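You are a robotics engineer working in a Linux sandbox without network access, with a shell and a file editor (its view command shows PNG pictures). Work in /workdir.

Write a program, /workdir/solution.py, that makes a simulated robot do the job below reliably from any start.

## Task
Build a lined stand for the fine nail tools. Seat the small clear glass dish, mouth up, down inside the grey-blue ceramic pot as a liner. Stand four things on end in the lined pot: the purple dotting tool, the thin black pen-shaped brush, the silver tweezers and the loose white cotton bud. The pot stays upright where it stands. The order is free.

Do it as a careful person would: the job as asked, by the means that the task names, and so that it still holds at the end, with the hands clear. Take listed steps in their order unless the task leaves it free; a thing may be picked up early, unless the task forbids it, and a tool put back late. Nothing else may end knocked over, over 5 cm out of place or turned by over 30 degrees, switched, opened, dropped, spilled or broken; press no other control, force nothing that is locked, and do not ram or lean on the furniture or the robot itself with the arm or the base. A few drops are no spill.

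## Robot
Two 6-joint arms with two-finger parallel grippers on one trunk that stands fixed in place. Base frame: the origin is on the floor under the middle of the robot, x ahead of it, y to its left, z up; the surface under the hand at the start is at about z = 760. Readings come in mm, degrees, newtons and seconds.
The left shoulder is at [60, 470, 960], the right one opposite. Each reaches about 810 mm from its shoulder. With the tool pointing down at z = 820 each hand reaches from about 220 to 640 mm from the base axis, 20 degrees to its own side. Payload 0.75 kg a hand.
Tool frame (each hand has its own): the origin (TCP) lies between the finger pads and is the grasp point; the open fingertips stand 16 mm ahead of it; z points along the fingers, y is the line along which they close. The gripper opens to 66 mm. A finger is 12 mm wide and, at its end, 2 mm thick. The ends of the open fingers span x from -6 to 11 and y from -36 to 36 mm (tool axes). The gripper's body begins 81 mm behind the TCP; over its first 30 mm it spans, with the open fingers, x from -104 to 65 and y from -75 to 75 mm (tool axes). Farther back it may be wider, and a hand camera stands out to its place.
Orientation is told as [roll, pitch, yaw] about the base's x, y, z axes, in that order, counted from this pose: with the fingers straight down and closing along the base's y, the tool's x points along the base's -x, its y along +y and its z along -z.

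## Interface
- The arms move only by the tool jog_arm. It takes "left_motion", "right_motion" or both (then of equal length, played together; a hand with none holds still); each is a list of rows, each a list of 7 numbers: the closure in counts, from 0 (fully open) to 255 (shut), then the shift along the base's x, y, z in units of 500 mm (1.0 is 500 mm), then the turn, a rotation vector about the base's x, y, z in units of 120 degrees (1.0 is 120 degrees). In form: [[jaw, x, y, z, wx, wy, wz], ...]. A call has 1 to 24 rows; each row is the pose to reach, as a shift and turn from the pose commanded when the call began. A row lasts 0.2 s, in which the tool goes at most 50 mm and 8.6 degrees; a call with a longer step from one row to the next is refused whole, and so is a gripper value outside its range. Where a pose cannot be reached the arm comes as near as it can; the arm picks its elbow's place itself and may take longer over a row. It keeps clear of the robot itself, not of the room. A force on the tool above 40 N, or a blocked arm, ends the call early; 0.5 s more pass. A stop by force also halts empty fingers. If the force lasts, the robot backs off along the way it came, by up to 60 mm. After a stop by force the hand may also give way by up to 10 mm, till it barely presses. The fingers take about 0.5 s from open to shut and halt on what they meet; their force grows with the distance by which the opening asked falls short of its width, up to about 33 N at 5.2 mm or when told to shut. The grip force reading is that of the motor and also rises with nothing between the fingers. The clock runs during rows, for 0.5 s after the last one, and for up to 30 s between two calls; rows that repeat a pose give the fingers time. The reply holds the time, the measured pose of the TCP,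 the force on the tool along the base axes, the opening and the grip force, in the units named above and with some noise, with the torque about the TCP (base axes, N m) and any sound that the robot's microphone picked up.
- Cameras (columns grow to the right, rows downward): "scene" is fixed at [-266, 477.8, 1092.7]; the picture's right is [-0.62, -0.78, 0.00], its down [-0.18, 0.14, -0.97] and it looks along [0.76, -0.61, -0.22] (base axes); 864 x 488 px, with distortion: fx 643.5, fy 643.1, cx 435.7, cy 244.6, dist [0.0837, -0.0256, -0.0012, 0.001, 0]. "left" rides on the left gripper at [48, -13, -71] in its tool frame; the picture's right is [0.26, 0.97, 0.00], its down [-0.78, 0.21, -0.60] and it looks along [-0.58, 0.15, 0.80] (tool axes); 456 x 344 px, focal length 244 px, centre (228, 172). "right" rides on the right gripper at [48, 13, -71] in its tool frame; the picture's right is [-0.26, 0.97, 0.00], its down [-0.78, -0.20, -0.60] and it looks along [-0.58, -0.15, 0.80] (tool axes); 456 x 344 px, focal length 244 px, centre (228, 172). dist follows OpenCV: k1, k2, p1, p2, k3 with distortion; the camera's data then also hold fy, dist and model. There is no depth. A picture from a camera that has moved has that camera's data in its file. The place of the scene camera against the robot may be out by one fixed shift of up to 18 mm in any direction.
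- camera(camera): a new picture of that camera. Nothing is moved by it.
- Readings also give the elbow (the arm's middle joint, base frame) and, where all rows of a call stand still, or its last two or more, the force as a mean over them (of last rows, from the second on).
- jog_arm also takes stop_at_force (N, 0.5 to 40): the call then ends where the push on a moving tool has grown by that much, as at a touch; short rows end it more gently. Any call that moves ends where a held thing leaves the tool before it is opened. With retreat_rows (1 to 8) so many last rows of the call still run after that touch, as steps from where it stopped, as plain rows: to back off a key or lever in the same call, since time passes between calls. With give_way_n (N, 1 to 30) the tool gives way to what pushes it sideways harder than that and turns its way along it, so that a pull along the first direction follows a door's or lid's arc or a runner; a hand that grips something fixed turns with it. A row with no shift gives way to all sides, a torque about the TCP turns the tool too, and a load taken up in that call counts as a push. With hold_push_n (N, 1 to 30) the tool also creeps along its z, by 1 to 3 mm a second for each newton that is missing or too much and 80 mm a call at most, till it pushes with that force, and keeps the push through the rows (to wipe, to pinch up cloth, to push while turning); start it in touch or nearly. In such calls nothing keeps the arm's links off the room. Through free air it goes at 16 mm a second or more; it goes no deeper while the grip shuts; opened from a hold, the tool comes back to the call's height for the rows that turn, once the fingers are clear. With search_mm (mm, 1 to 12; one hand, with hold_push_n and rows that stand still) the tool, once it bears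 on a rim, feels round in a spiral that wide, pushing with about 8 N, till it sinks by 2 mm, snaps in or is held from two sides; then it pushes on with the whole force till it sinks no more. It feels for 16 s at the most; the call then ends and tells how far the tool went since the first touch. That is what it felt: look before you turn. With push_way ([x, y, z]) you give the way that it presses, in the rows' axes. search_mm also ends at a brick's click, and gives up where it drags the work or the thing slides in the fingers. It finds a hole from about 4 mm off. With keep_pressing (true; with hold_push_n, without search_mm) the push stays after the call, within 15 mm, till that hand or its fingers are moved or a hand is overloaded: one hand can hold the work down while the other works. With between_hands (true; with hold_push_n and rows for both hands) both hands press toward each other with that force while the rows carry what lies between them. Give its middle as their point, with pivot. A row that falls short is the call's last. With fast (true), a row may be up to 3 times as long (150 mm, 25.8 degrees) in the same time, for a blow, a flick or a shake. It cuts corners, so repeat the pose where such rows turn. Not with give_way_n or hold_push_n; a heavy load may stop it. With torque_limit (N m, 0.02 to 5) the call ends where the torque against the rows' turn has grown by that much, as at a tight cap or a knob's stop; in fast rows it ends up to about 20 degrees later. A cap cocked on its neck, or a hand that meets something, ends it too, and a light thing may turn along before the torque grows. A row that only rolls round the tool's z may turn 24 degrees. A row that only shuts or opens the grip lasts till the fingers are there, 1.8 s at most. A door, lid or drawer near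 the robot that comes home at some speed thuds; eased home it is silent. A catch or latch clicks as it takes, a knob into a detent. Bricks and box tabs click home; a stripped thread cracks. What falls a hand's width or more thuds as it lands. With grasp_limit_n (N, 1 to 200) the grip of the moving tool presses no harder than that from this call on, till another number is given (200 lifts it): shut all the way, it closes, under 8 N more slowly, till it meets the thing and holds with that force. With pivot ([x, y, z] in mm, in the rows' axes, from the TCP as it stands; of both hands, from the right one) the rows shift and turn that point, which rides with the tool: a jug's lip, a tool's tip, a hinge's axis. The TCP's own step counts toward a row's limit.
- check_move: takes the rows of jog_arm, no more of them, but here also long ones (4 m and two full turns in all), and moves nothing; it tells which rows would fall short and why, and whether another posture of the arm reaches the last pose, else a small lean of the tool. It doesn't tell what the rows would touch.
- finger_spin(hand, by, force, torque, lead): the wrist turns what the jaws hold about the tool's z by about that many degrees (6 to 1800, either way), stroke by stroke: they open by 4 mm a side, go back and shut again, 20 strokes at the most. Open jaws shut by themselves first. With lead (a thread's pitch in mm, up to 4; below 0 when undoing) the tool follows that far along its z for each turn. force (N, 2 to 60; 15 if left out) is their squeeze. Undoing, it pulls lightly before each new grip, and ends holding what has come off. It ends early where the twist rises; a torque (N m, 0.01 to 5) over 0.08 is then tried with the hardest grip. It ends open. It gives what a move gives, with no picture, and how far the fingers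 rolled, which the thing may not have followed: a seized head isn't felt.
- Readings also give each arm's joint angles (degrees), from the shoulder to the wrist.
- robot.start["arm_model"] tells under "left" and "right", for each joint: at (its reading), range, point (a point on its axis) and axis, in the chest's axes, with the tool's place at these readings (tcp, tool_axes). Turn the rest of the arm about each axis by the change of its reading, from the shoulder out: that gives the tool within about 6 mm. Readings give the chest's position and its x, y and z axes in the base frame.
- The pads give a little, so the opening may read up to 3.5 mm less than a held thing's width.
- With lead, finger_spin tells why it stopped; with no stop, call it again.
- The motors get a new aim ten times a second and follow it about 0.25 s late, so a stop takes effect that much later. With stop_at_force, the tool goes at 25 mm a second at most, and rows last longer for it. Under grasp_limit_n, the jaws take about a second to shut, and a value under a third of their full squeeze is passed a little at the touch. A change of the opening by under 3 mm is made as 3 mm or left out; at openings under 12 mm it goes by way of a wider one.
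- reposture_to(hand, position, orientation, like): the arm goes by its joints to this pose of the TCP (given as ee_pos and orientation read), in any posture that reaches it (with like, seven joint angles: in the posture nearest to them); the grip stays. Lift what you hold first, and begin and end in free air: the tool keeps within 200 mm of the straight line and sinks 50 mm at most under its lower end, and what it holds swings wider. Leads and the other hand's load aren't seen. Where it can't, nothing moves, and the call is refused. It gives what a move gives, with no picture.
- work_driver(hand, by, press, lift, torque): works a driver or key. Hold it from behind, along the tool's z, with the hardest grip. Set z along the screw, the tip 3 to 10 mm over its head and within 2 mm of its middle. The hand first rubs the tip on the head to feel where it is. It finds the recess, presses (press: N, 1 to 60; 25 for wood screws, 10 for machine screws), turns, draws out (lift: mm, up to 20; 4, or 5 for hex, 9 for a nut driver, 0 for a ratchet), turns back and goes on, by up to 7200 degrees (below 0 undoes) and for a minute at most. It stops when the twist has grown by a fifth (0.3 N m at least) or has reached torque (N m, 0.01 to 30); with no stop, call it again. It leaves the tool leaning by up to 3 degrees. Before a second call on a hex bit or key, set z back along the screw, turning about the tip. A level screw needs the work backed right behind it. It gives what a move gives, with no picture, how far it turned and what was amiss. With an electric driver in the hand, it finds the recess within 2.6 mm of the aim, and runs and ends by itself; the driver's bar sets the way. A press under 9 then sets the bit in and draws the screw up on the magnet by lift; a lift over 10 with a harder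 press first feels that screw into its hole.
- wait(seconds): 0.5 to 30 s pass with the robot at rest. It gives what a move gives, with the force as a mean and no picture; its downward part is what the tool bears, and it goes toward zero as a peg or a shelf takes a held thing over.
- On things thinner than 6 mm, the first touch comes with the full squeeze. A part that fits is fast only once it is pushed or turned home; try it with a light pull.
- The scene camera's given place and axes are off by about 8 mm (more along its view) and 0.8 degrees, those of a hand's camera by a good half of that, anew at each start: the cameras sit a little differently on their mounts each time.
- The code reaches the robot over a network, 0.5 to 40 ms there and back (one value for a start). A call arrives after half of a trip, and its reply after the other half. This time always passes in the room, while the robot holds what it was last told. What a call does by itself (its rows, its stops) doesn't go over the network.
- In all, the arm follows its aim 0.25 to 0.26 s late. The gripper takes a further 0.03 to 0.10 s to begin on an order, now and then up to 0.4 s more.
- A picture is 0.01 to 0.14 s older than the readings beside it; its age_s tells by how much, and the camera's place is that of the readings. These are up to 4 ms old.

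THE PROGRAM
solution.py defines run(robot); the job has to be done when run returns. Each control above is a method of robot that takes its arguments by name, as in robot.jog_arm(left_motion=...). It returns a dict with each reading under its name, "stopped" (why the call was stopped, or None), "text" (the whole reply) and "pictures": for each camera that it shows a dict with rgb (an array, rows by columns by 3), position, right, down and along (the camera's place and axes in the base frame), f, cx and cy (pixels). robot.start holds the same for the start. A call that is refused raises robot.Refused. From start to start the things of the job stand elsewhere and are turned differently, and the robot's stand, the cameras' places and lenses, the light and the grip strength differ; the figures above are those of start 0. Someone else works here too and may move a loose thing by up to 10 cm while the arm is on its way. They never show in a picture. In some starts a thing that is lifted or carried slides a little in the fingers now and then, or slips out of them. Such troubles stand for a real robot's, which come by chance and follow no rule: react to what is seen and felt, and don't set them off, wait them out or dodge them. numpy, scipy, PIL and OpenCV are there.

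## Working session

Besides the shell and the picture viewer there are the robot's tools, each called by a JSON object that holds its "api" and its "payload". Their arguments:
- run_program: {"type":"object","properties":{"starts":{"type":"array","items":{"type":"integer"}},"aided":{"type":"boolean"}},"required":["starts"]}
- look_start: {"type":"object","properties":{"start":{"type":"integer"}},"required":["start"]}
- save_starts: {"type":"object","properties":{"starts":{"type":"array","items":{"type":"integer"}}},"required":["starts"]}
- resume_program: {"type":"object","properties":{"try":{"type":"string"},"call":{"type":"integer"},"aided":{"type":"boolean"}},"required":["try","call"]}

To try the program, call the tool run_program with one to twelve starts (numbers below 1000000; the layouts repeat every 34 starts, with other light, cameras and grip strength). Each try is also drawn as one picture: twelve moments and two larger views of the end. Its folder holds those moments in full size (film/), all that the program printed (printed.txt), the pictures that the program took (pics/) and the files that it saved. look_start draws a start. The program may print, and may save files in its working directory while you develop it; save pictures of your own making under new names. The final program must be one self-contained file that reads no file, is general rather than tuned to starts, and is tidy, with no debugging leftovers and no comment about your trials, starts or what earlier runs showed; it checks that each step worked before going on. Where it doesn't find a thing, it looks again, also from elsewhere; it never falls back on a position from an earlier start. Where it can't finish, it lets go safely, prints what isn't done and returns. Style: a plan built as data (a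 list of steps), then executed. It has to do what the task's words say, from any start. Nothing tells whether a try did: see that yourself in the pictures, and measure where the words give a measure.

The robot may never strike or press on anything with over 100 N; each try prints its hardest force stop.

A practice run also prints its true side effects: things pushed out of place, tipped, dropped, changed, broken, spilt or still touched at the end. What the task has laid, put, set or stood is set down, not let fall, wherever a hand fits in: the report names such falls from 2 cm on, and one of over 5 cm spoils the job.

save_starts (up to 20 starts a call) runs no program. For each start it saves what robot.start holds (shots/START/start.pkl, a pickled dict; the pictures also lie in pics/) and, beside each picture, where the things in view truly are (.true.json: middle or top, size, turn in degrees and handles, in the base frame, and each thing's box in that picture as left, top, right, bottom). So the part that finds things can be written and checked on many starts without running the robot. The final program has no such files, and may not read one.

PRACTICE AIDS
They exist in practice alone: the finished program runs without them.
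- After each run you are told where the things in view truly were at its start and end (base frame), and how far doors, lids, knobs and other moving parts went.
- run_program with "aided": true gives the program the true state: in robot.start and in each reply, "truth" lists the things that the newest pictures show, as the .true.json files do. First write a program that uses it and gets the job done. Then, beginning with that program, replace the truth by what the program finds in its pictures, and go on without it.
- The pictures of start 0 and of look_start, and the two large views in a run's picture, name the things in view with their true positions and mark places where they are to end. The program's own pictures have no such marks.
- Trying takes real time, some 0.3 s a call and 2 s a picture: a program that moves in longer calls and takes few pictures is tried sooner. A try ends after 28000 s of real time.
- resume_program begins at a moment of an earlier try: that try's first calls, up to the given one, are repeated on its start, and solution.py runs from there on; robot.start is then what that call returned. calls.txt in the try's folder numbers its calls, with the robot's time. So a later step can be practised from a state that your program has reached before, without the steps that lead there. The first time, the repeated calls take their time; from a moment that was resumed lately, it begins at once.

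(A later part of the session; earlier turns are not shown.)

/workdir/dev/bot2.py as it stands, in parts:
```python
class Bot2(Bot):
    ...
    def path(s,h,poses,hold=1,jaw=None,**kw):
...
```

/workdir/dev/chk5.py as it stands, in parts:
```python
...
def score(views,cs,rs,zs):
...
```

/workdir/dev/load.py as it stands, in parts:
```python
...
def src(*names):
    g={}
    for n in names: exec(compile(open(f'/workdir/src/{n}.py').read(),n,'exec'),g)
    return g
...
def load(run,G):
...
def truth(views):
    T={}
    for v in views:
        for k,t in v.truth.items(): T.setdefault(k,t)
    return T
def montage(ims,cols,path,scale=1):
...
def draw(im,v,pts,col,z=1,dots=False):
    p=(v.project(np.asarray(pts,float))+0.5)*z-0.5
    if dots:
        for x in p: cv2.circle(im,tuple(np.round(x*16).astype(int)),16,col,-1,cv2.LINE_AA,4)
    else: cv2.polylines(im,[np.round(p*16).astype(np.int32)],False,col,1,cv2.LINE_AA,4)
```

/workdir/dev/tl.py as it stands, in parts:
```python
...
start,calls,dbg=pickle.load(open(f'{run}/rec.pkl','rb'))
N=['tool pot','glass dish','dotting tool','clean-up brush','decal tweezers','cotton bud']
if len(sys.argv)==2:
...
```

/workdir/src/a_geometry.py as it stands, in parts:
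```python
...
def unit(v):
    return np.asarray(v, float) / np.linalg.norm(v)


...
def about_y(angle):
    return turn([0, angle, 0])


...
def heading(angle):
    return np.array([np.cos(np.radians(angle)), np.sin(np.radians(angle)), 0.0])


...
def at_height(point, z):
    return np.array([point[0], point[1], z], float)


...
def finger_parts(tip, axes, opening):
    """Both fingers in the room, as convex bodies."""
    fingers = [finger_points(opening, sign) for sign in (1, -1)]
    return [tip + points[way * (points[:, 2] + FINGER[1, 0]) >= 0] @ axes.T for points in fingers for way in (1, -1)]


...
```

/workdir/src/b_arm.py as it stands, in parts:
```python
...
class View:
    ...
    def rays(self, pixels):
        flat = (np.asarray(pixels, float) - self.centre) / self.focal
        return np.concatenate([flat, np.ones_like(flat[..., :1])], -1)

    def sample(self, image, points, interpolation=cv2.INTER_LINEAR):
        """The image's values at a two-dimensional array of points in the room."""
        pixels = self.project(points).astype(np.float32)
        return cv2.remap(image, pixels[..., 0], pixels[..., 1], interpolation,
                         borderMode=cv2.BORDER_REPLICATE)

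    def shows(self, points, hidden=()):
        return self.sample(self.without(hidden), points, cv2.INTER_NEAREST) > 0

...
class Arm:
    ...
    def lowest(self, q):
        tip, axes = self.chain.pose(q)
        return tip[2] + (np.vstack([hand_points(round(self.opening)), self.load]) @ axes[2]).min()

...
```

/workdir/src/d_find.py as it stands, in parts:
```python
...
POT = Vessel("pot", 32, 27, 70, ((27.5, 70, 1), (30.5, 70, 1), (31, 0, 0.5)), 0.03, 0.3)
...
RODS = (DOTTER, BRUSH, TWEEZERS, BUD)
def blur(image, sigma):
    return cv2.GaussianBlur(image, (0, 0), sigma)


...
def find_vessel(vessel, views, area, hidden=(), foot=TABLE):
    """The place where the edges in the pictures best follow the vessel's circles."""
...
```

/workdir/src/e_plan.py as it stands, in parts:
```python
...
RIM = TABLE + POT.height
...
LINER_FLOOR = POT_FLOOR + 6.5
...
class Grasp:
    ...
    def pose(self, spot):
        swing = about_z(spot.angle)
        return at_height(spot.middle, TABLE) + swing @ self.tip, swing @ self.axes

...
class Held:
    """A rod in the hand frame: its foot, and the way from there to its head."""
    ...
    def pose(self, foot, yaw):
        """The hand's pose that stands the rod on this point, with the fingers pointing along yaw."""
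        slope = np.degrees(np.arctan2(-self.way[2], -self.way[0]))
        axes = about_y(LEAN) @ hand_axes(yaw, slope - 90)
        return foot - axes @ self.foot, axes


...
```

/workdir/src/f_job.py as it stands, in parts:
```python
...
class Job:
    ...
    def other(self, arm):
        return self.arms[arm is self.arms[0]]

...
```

View /workdir/dev/m0.png

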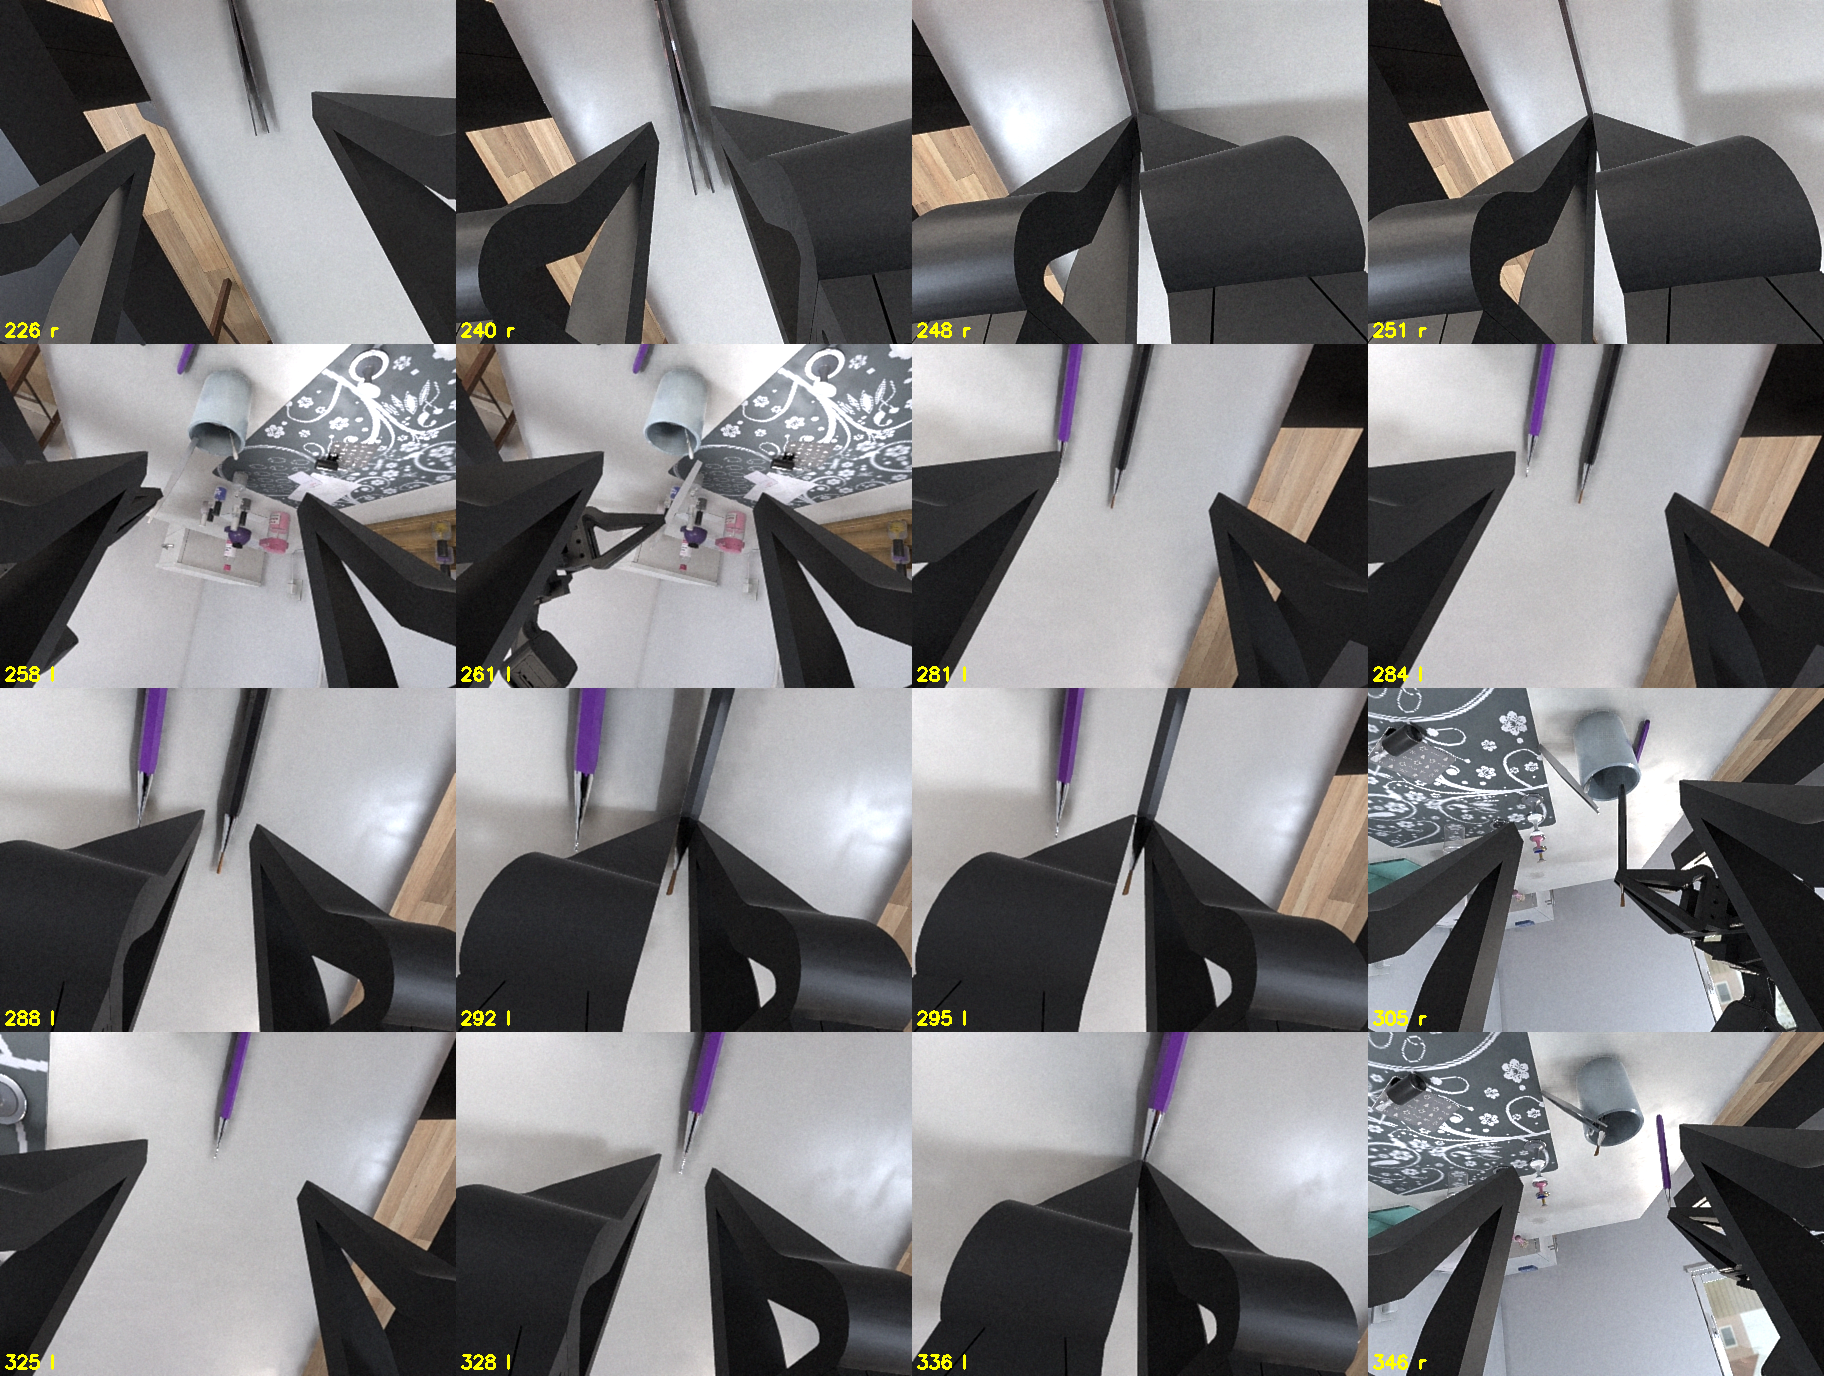

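```bash
cd /workdir && cat > dev/cl.py <<'E'
"""call list: cl.py run a b"""
import sys; sys.path.insert(0,'dev')
from load import *
G=src('a_geometry','b_arm'); 
arms,views,dbg,calls,start=load(sys.argv[1],G)
a,b=int(sys.argv[2]),int(sys.argv[3])
for k,(n,kw,r) in enumerate(calls):
    if a<=k<=b:
        if n=='camera': print(k,'cam',kw['camera']); continue
        for s in ('left','right'):
            if s+'_motion' in kw:
                A=arms[s]; A.reply=r; m=kw[s+'_motion']
                print(k,s[0],len(m),'jaw',int(m[-1][0]),'d',np.round(np.array(m[-1][1:4])*500,1),'tip',np.round(A.pose[0],1),'low',round(A.lowest(A.q),1),'F',r[s+'_ft_force'],'w',r[s+'_grip_width'],'t',r['time'],(r['stopped'] or '')[:80])
E
cat runs/007_start2/log.txt | tail -12 | cut -c1-200; python3 - <<'E'
import pickle
start,calls,dbg=pickle.load(open('/workdir/runs/007_start2/rec.pkl','rb'))
print(len(calls)); print(calls[-1][2]['text'][:700])
E
python3 dev/cl.py runs/007_start2 140 170; python3 dev/cl.py runs/007_start1 238 252
```

```text
  File "solution.py", line 1073, in fetch
    grasp, direct = self.pick(thing)
                    ~~~~~~~~~^^^^^^^
  File "solution.py", line 1038, in pick
    arm.grip(0)
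    ~~~~~~~~^^^
  File "solution.py", line 393, in grip
    self.send([self.command] * 3)
    ~~~~~~~~~^^^^^^^^^^^^^^^^^^^^
  File "solution.py", line 318, in send
    raise Trouble(f"the {self.name} arm was stopped: {self.reply['stopped']}")
<run_path>.Trouble: the left arm was stopped: stopped in row 1 (left hand): the force on the tool passed its limit at 40 N (the readings are from after the stop); the commanded pose is now the measure
146
time: 231.3
left_ee_pos: [392.7, 37.2, 774.7]
left_orientation: [-1.2, 11.1, 90.0]
left_ft_force: [-0.6, 1.1, -1.6]
left_mean force: [-1.36, 2.9, 19.98]
left_wrist_torque: [-0.43, -0.18, 0.17]
left_grip_width: 9.7
left_gripper_force: 0.0
left_joint angles: [50.2, 45.9, 0.0, 75.5, 8.2, 49.6, 135.4]
left_elbow: [223.9, 273.0, 1126.1]
right_ee_pos: [298.0, -421.6, 1035.4]
right_orientation: [-3.8, -2.9, 2.3]
right_ft_force: [3.8, 1.4, 4.2]
right_mean force: [3.31, 1.61, -0.4]
right_wrist_torque: [-0.03, 0.34, -0.04]
right_grip_width: 65.9
right_gripper_force: 0.0
right_joint angles: [15.1, -23.2, 0.0, 117.9, -4.4, 83.4, 13.3]
right_elbow: [-1.0, -486.9, 1259.0]
left joints allow a turn about th
140 l 5 jaw 185 d [ 0.   0.5 -9.7] tip [392.1  32.8 761.9] low 760.7 F [-7.0, 7.4, 8.1] w 18.4 t 226.9 
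141 l 2 jaw 185 d [ 0.4 -0.1 -1.7] tip [392.5  32.8 761.8] low 760.7 F [-3.0, 3.9, 11.7] w 17.8 t 227.8 
142 l 2 jaw 185 d [ 0.2 -0.  -1.6] tip [392.7  32.8 761.7] low 760.6 F [-0.4, 2.2, 12.5] w 17.8 t 228.7 
143 l 2 jaw 185 d [ 0.2  0.1 -1.5] tip [392.8  32.5 761.6] low 760.5 F [-0.3, 0.7, 17.8] w 17.6 t 229.7 
144 l 2 jaw 185 d [-0.1  0.2 -1.4] tip [392.9  32.5 761.6] low 760.5 F [-0.9, 2.9, 17.6] w 17.6 t 230.6 
145 l 3 jaw 255 d [0. 0. 0.] tip [395.1  31.1 762.2] low 761.0 F [-0.6, 1.1, -1.6] w 9.7 t 231.3 stopped in row 1 (left hand): the force on the tool passed its limit at 40 N (th
238 r 6 jaw 166 d [  2.3  -4.4 -64.5] tip [ 301.6 -174.3  785. ] low 781.1 F [2.4, 2.0, 6.4] w 22.8 t 398.2 
239 r 2 jaw 166 d [4.6 6.4 2.8] tip [ 302.5 -170.9  784.9] low 780.9 F [-8.0, -4.2, 4.7] w 22.8 t 399.1 
240 cam right
241 r 3 jaw 166 d [ -4.1  -4.1 -15.4] tip [ 301.7 -170.9  772.9] low 768.8 F [2.6, 2.3, 6.5] w 22.8 t 400.3 
242 r 5 jaw 166 d [-0.  -0.3 -9.7] tip [ 302.5 -171.7  764.4] low 760.3 F [3.4, 0.8, 7.1] w 22.8 t 401.8 
243 r 2 jaw 166 d [-1.2  0.3 -1.8] tip [ 302.8 -171.8  764.1] low 760.2 F [1.0, -4.2, 12.6] w 22.5 t 402.7 
244 r 2 jaw 166 d [4.  3.8 0.9] tip [ 303.  -171.9  764. ] low 760.1 F [-9.0, -14.3, 16.8] w 22.0 t 403.6 
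245 r 2 jaw 166 d [-0.6  0.6 -1.4] tip [ 303.2 -171.5  764. ] low 760.0 F [-11.0, -15.1, 20.5] w 21.5 t 404.5 
246 r 2 jaw 166 d [-2.1  0.3 -1.5] tip [ 303.1 -171.5  763.9] low 759.9 F [-7.2, -16.6, 24.4] w 21.5 t 405.4 
247 r 3 jaw 255 d [0. 0. 0.] tip [ 304.8 -170.2  762.4] low 760.2 F [-5.3, -11.0, 14.4] w 1.0 t 406.8 
248 cam right
249 r 6 jaw 255 d [-0.3  5.9 53.3] tip [ 295.8 -168.8  796.8] low 794.6 F [-3.0, -1.2, -10.0] w 1.0 t 408.5 
250 r 1 jaw 255 d [0. 0. 0.] tip [ 296.2 -168.5  797.3] low 795.1 F [-1.9, -1.9, -9.9] w 1.0 t 409.2 
251 cam right
252 r 20 jaw 255 d [ 65.2 106.5  94.3] tip [381.4 -72.2 897. ] low 895.2 F [-8.4, -14.3, -1.2] w 1.0 t 413.8 
```

```bash
cd /workdir && grep -v Traceback runs/007_start12/log.txt | grep '^#' | tail -9; python3 dev/tl.py runs/007_start12 | tail -3;  grep '^#' runs/007_start19/log.txt | tail -4
```

```text
#lifted 0.8
#beside -60 0.8
#pot [-102.9 -120.1    0. ] 0.19
#in [-0.6 -0.5 -1.1] 792.0 0.8
#plan tweezers left 9.6 True [25.  0.  4.] [ 0.2  -0.17 -0.96] 23
#seen tweezers 0.68 3.2
#down [ 1.3 -1.   1.3] [12.1, -14.6, 12.7]
#gripped 0.8 32.3
#lifted 0.8
decal tweezers 0:419,-67,765/2 212:415,-68,765/10 215:414,-63,785/9
cotton bud 0:390,-40,762/90 177:386,-37,781/92 184:410,112,899/170 186:432,61,887/171 189:432,61,828/170 191:438,53,796/139
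stops [(216, '(left hand): the held thing left the tool; the comman')]
#gripped 4.0 24.6
#lifted 4.0
#pot [-53.6 111.3   0. ] 0.45
#in [-0.2  0.5 -0.9] -25 4.0 [4.9, 0.6, 4.6]
```

```bash
cd /workdir && cat > dev/mask.py <<'E'
import sys; sys.path.insert(0,'dev')
from load import *
G=src('a_geometry','b_arm')
ims=[]
for run,ks in (('runs/007_start1',(240,288,292,284,100)),('runs/007_start12',None),('runs/007_start19',None)):
    arms,views,dbg,calls,start=load(run,G)
    sel=[v for v in views if v.k in ks] if ks else [v for v in views if 3<v.opening<30][1:3]
    for v in sel:
        im=np.clip(v.rgb*(220/np.percentile(v.rgb,85)),0,255).astype(np.uint8)
        e=cv2.morphologyEx(v.free,cv2.MORPH_GRADIENT,np.ones((2,2)))>0; im[e]=(255,0,0); ims.append(im)
montage(ims,3,'dev/m0.png')
E
python3 dev/mask.py
```

```text
(no output)
```

View /workdir/dev/m0.png

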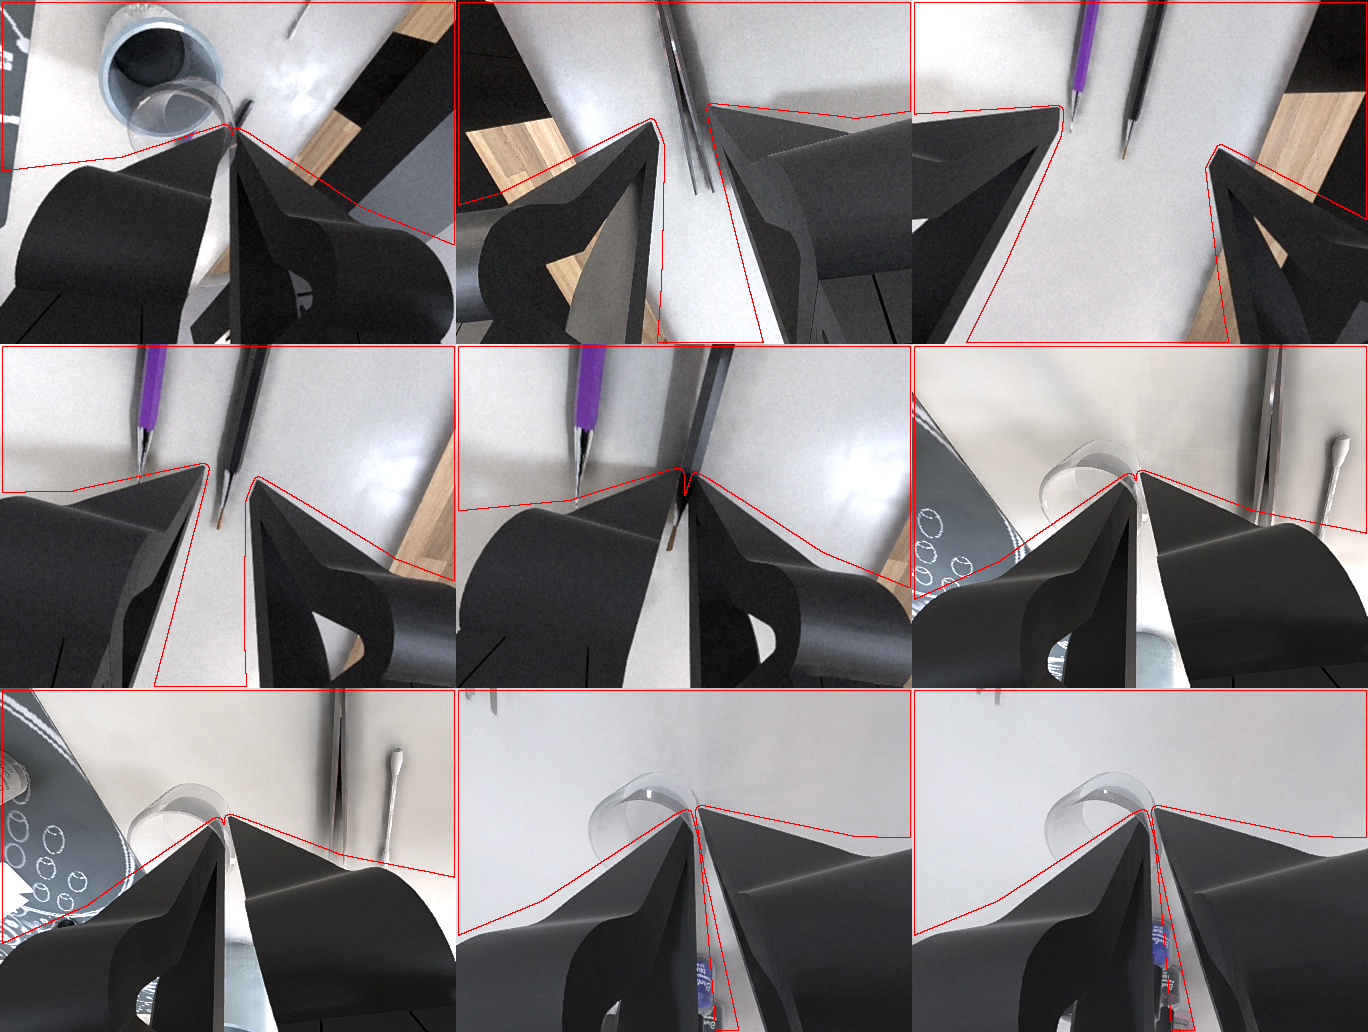

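```bash
cd /workdir && cat > src/d_watch.py <<'E'


# ------------------------------------------------------------------------------------------
# Watching one hand's work with the other hand's camera
# ------------------------------------------------------------------------------------------
def change_map(view, other):
    """For each pixel, between 0 and 1, how surely two pictures from one post differ there."""
    pixels = np.dstack(np.meshgrid(*map(np.arange, view.shade.shape[::-1])))
    new = blur(np.sqrt(view.rgb + np.float32(8)), 0.7)
    old = other.sample(blur(np.sqrt(other.rgb + np.float32(8)), 0.7), view.origin + 300 * view.rays(pixels) @ view.axes.T)
    change = new - old * np.median(new / old)
    change -= cv2.medianBlur(np.clip(50 * change + 128.5, 0, 255).astype(np.uint8), 31) / np.float32(50) - 2.56
    size = np.sum(change ** 2, axis=2)
    edges = cv2.morphologyEx(old.mean(axis=2), cv2.MORPH_GRADIENT, np.ones((3, 3)))
    return size / (size + 6 * np.median(size[view.free > 0]) + (0.3 * edges) ** 2)
E
cat > dev/df.py <<'E'
import sys; sys.path.insert(0,'dev')
from load import *
G=src('a_geometry','b_arm','d_find','d_watch')
arms,views,dbg,calls,start=load('runs/007_start1',G); V={v.k:v for v in views}
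ims=[]
for a,b in ((162,166),(258,261),(302,305),(346,349),(175,162),(319,302)):
    c=G['change_map'](V[b],V[a]); v=V[b]
    ims+=[np.clip(v.rgb*(220/np.percentile(v.rgb,85)),0,255).astype(np.uint8),(c*255).astype(np.uint8)]
    print(np.round(V[a].origin-V[b].origin,2))
montage(ims,4,'dev/m0.png')
E
python3 dev/df.py
```

```text
[-0.2  -0.5  -0.19]
[-0.4   0.21 -0.2 ]
[-0.1 -0.3 -0.2]
[-0.1 -0.3 -0.1]
[-0.1   1.32 -0.11]
[ 0.5   1.2  -0.41]
```

View /workdir/dev/m0.png

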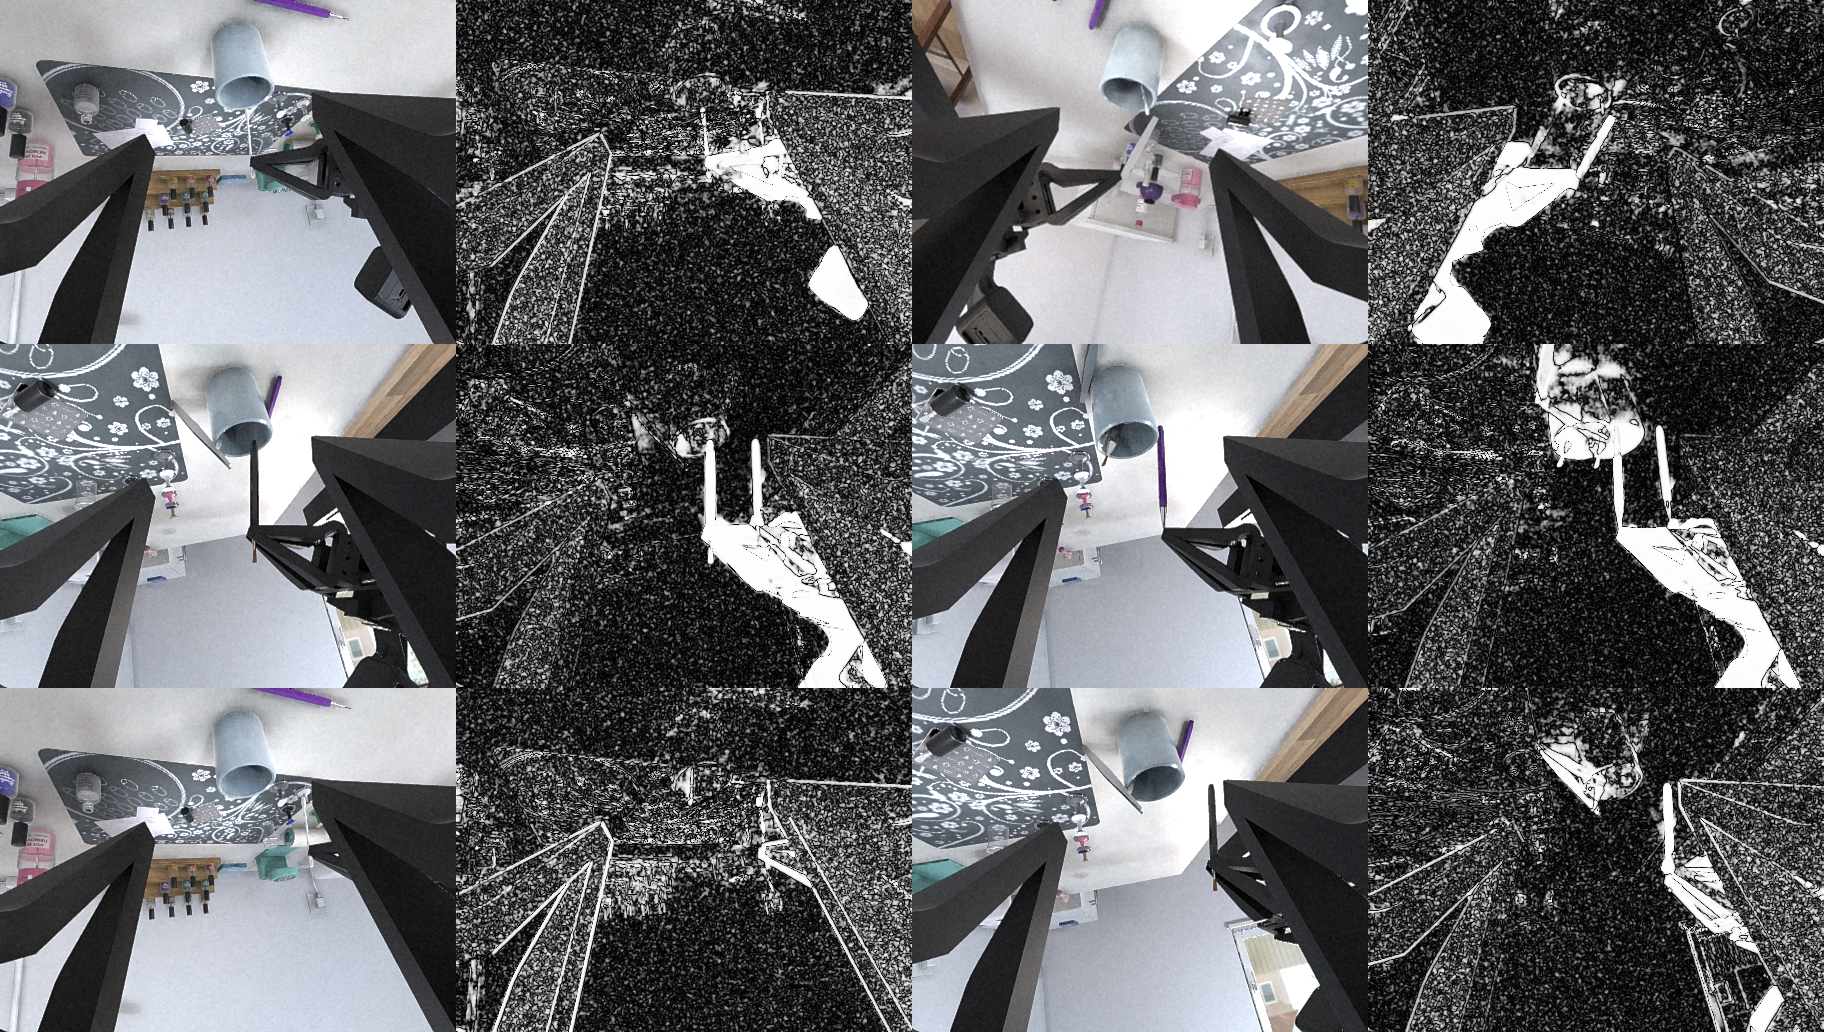

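```bash
cd /workdir && rm src/d_watch.py && cat > src/e_watch.py <<'E'
# ------------------------------------------------------------------------------------------
# Watching one hand's work with the other hand's camera
# ------------------------------------------------------------------------------------------
def change_map(view, other):
    """For each pixel, from 0 to 1, how surely two pictures from one post differ there."""
    pixels = np.dstack(np.meshgrid(*map(np.arange, view.shade.shape[::-1])))
    points = view.origin + 300 * view.rays(pixels) @ view.axes.T
    new = blur(view.rgb + np.float32(8), 0.7)
    old = other.sample(blur(other.rgb + np.float32(8), 0.7), points, cv2.INTER_CUBIC)
    light = cv2.medianBlur(np.clip(128 * new / old + 0.5, 0, 255).astype(np.uint8), 31) / np.float32(128)
    size = np.sum((new - old * light) ** 2, axis=2)
    edges = cv2.morphologyEx(old.mean(axis=2), cv2.MORPH_GRADIENT, np.ones((3, 3)))
    return size / (size + 8 * np.median(size[view.free > 0]) + (0.4 * edges) ** 2)


def line_evidence(view, change, lines, width, hidden):
    """For each point of these lines, how far a changed stripe of this width runs through it."""
    side = np.cross(lines[:, -1:] - lines[:, :1], lines - view.origin)
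    side /= np.linalg.norm(side, axis=-1, keepdims=True)

    def mean(offsets):
        return np.mean([view.sample(change, lines + offset * side) for offset in offsets], axis=0)

    stripe = mean((-width / 4, 0, width / 4)) - mean((-width / 2 - 3, width / 2 + 3))
    return (stripe - 0.22) * view.shows(lines, hidden)


def measure_held(rod, held, views, poses):
    """How the rod sits in the hand, from two pictures with the hand at two poses; and a score."""
    hold = -held.foot @ held.way
    grip = held.foot + hold * held.way
    along = np.arange(8.0, rod.length)
    guesses = list(itertools.product(np.arange(-48, 49, 1.5), range(-6, 7)))
    ways = np.array([about_y(swing) @ held.way for swing, _ in guesses])
    starts = grip + np.cross(ways, [0, 1, 0]) * np.array(guesses)[:, 1:]
    lines = starts[:, None] - along[:, None] * ways[:, None]
    hidden = [part for tip, axes in poses for part in finger_parts(tip, axes, rod.thickness)]
    evidence = sum(line_evidence(view, change_map(view, other), tip + lines @ axes.T, rod.thickness, hidden)
                   for view, other, (tip, axes) in zip(views, views[::-1], poses))
    scores = np.cumsum(evidence, axis=1) - 0.12 * np.abs(along - hold) - (np.abs(guesses) @ [0.04, 0.3])[:, None]
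    line, end = np.unravel_index(np.argmax(scores), scores.shape)
    return Held(lines[line, end], ways[line]), scores[line, end]


def standing_score(rod, pot, view, earlier, hidden):
    """How clearly the picture shows a rod that leans in the pot and that the earlier ones lack."""
    lines = []
    for angle, out, aside in itertools.product(range(0, 360, 5), (-10, -3, 4, 11), (-6, 0, 6)):
        foot = at_height(pot, LINER_FLOOR) + out * heading(angle) + aside * heading(angle + 90)
        for reach in (POT.bore - rod.thickness / 2, POT.bore - 10):
            way = unit(at_height(pot, RIM) + reach * heading(angle) - foot)
            lines.append(foot + np.arange(20, rod.length - rod.point / 2)[:, None] * way)
    lines = np.array(lines)
    rays = view.origin - lines
    at_rim = lines + rays * (RIM - lines[..., 2:]) / rays[..., 2:]
    in_sight = (lines[..., 2] > RIM) | (np.linalg.norm(at_rim[..., :2] - pot[:2], axis=-1) < POT.bore)
    change = np.min([change_map(view, other) for other in earlier], axis=0)
    return (line_evidence(view, change, lines, rod.thickness, hidden) * in_sight).sum(axis=1).max()


E
cat > dev/hm.py <<'E'
import sys,time; sys.path.insert(0,'dev')
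from load import *
G=src('a_geometry','b_arm','c_calib','d_find','e_plan','e_watch'); globals().update({k:v for k,v in G.items() if k[0]!='_'})
ims=[]
for run,sets in (('runs/007_start1',((162,166,175),(258,261,273),(302,305,319),(346,349,362))),('runs/007_start12',((184,186,194),))):
  arms,views,dbg,calls,start=load(run,G); V={v.k:v for v in views}
  for (a,b,c),(name,an,foot,way,_) in zip(sets,dbg['held']):
    rod=[r for r in RODS if r.name==name][0]; A=arms[an]
    poses=[A.chain.pose(V[k].qs[an][0]) for k in (a,b)]
    t=time.time(); h0=Held(foot,way); h,s=measure_held(rod,h0,[V[a],V[b]],poses)
    print(name,'score',round(s,1),'hold',round(-foot@way),round(-h.foot@h.way),'swing',round(np.degrees(np.arcsin(np.cross(way,h.way)[1]))),np.round(h.foot-foot),f'{time.time()-t:.1f}s')
    v=V[b]; im=np.clip(v.rgb*(220/np.percentile(v.rgb,85)),0,255).astype(np.uint8); im=cv2.resize(im,None,fx=2,fy=2)
    ch=cv2.resize(np.dstack([(change_map(v,V[a])*255).astype(np.uint8)]*3),None,fx=2,fy=2)
    for p in poses: draw(ch,v,[p[0]+p[1]@h.foot,p[0]+p[1]@(h.foot+h.way*rod.length)],(255,0,0),2)
    ims.append(ch[60:480,260:760])
    if c in V:
        pot=np.array([440,104,795.]) if run.endswith('t1') else np.array(V[a].truth['tool pot']['centre'])
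        P=find_vessel(POT,[V[c]],pot[:2]+[[-50],[50]]); 
        hid=finger_parts(*A.chain.pose(V[c].qs[an][0]),20)
        print('   stands',round(standing_score(rod,P.middle,V[c],[V[a],V[b]],hid),1),'null',round(standing_score(rod,P.middle,V[a],[V[b],V[c]],hid),1),round(P.score,2))
montage(ims,3,'dev/m0.png')
E
python3 dev/hm.py
```

```text
cotton bud score 23.9 hold 56 56 swing 1 [ 0.  0. -1.] 0.1s
   stands 7.2 null 3.3 0.3
tweezers score 38.6 hold 72 78 swing -27 [-15.   0.  33.] 0.1s
   stands 5.2 null 4.1 0.3
brush score 84.1 hold 80 102 swing 5 [24.  0. -3.] 0.1s
   stands 10.8 null 1.1 0.27
dotting tool score 77.7 hold 80 117 swing 0 [35.  0. 12.] 0.1s
   stands 8.6 null -1.6 0.32
cotton bud score 1.1 hold 50 49 swing -2 [-1.  0.  1.] 0.1s
   stands 2.6 null 3.4 0.14
```

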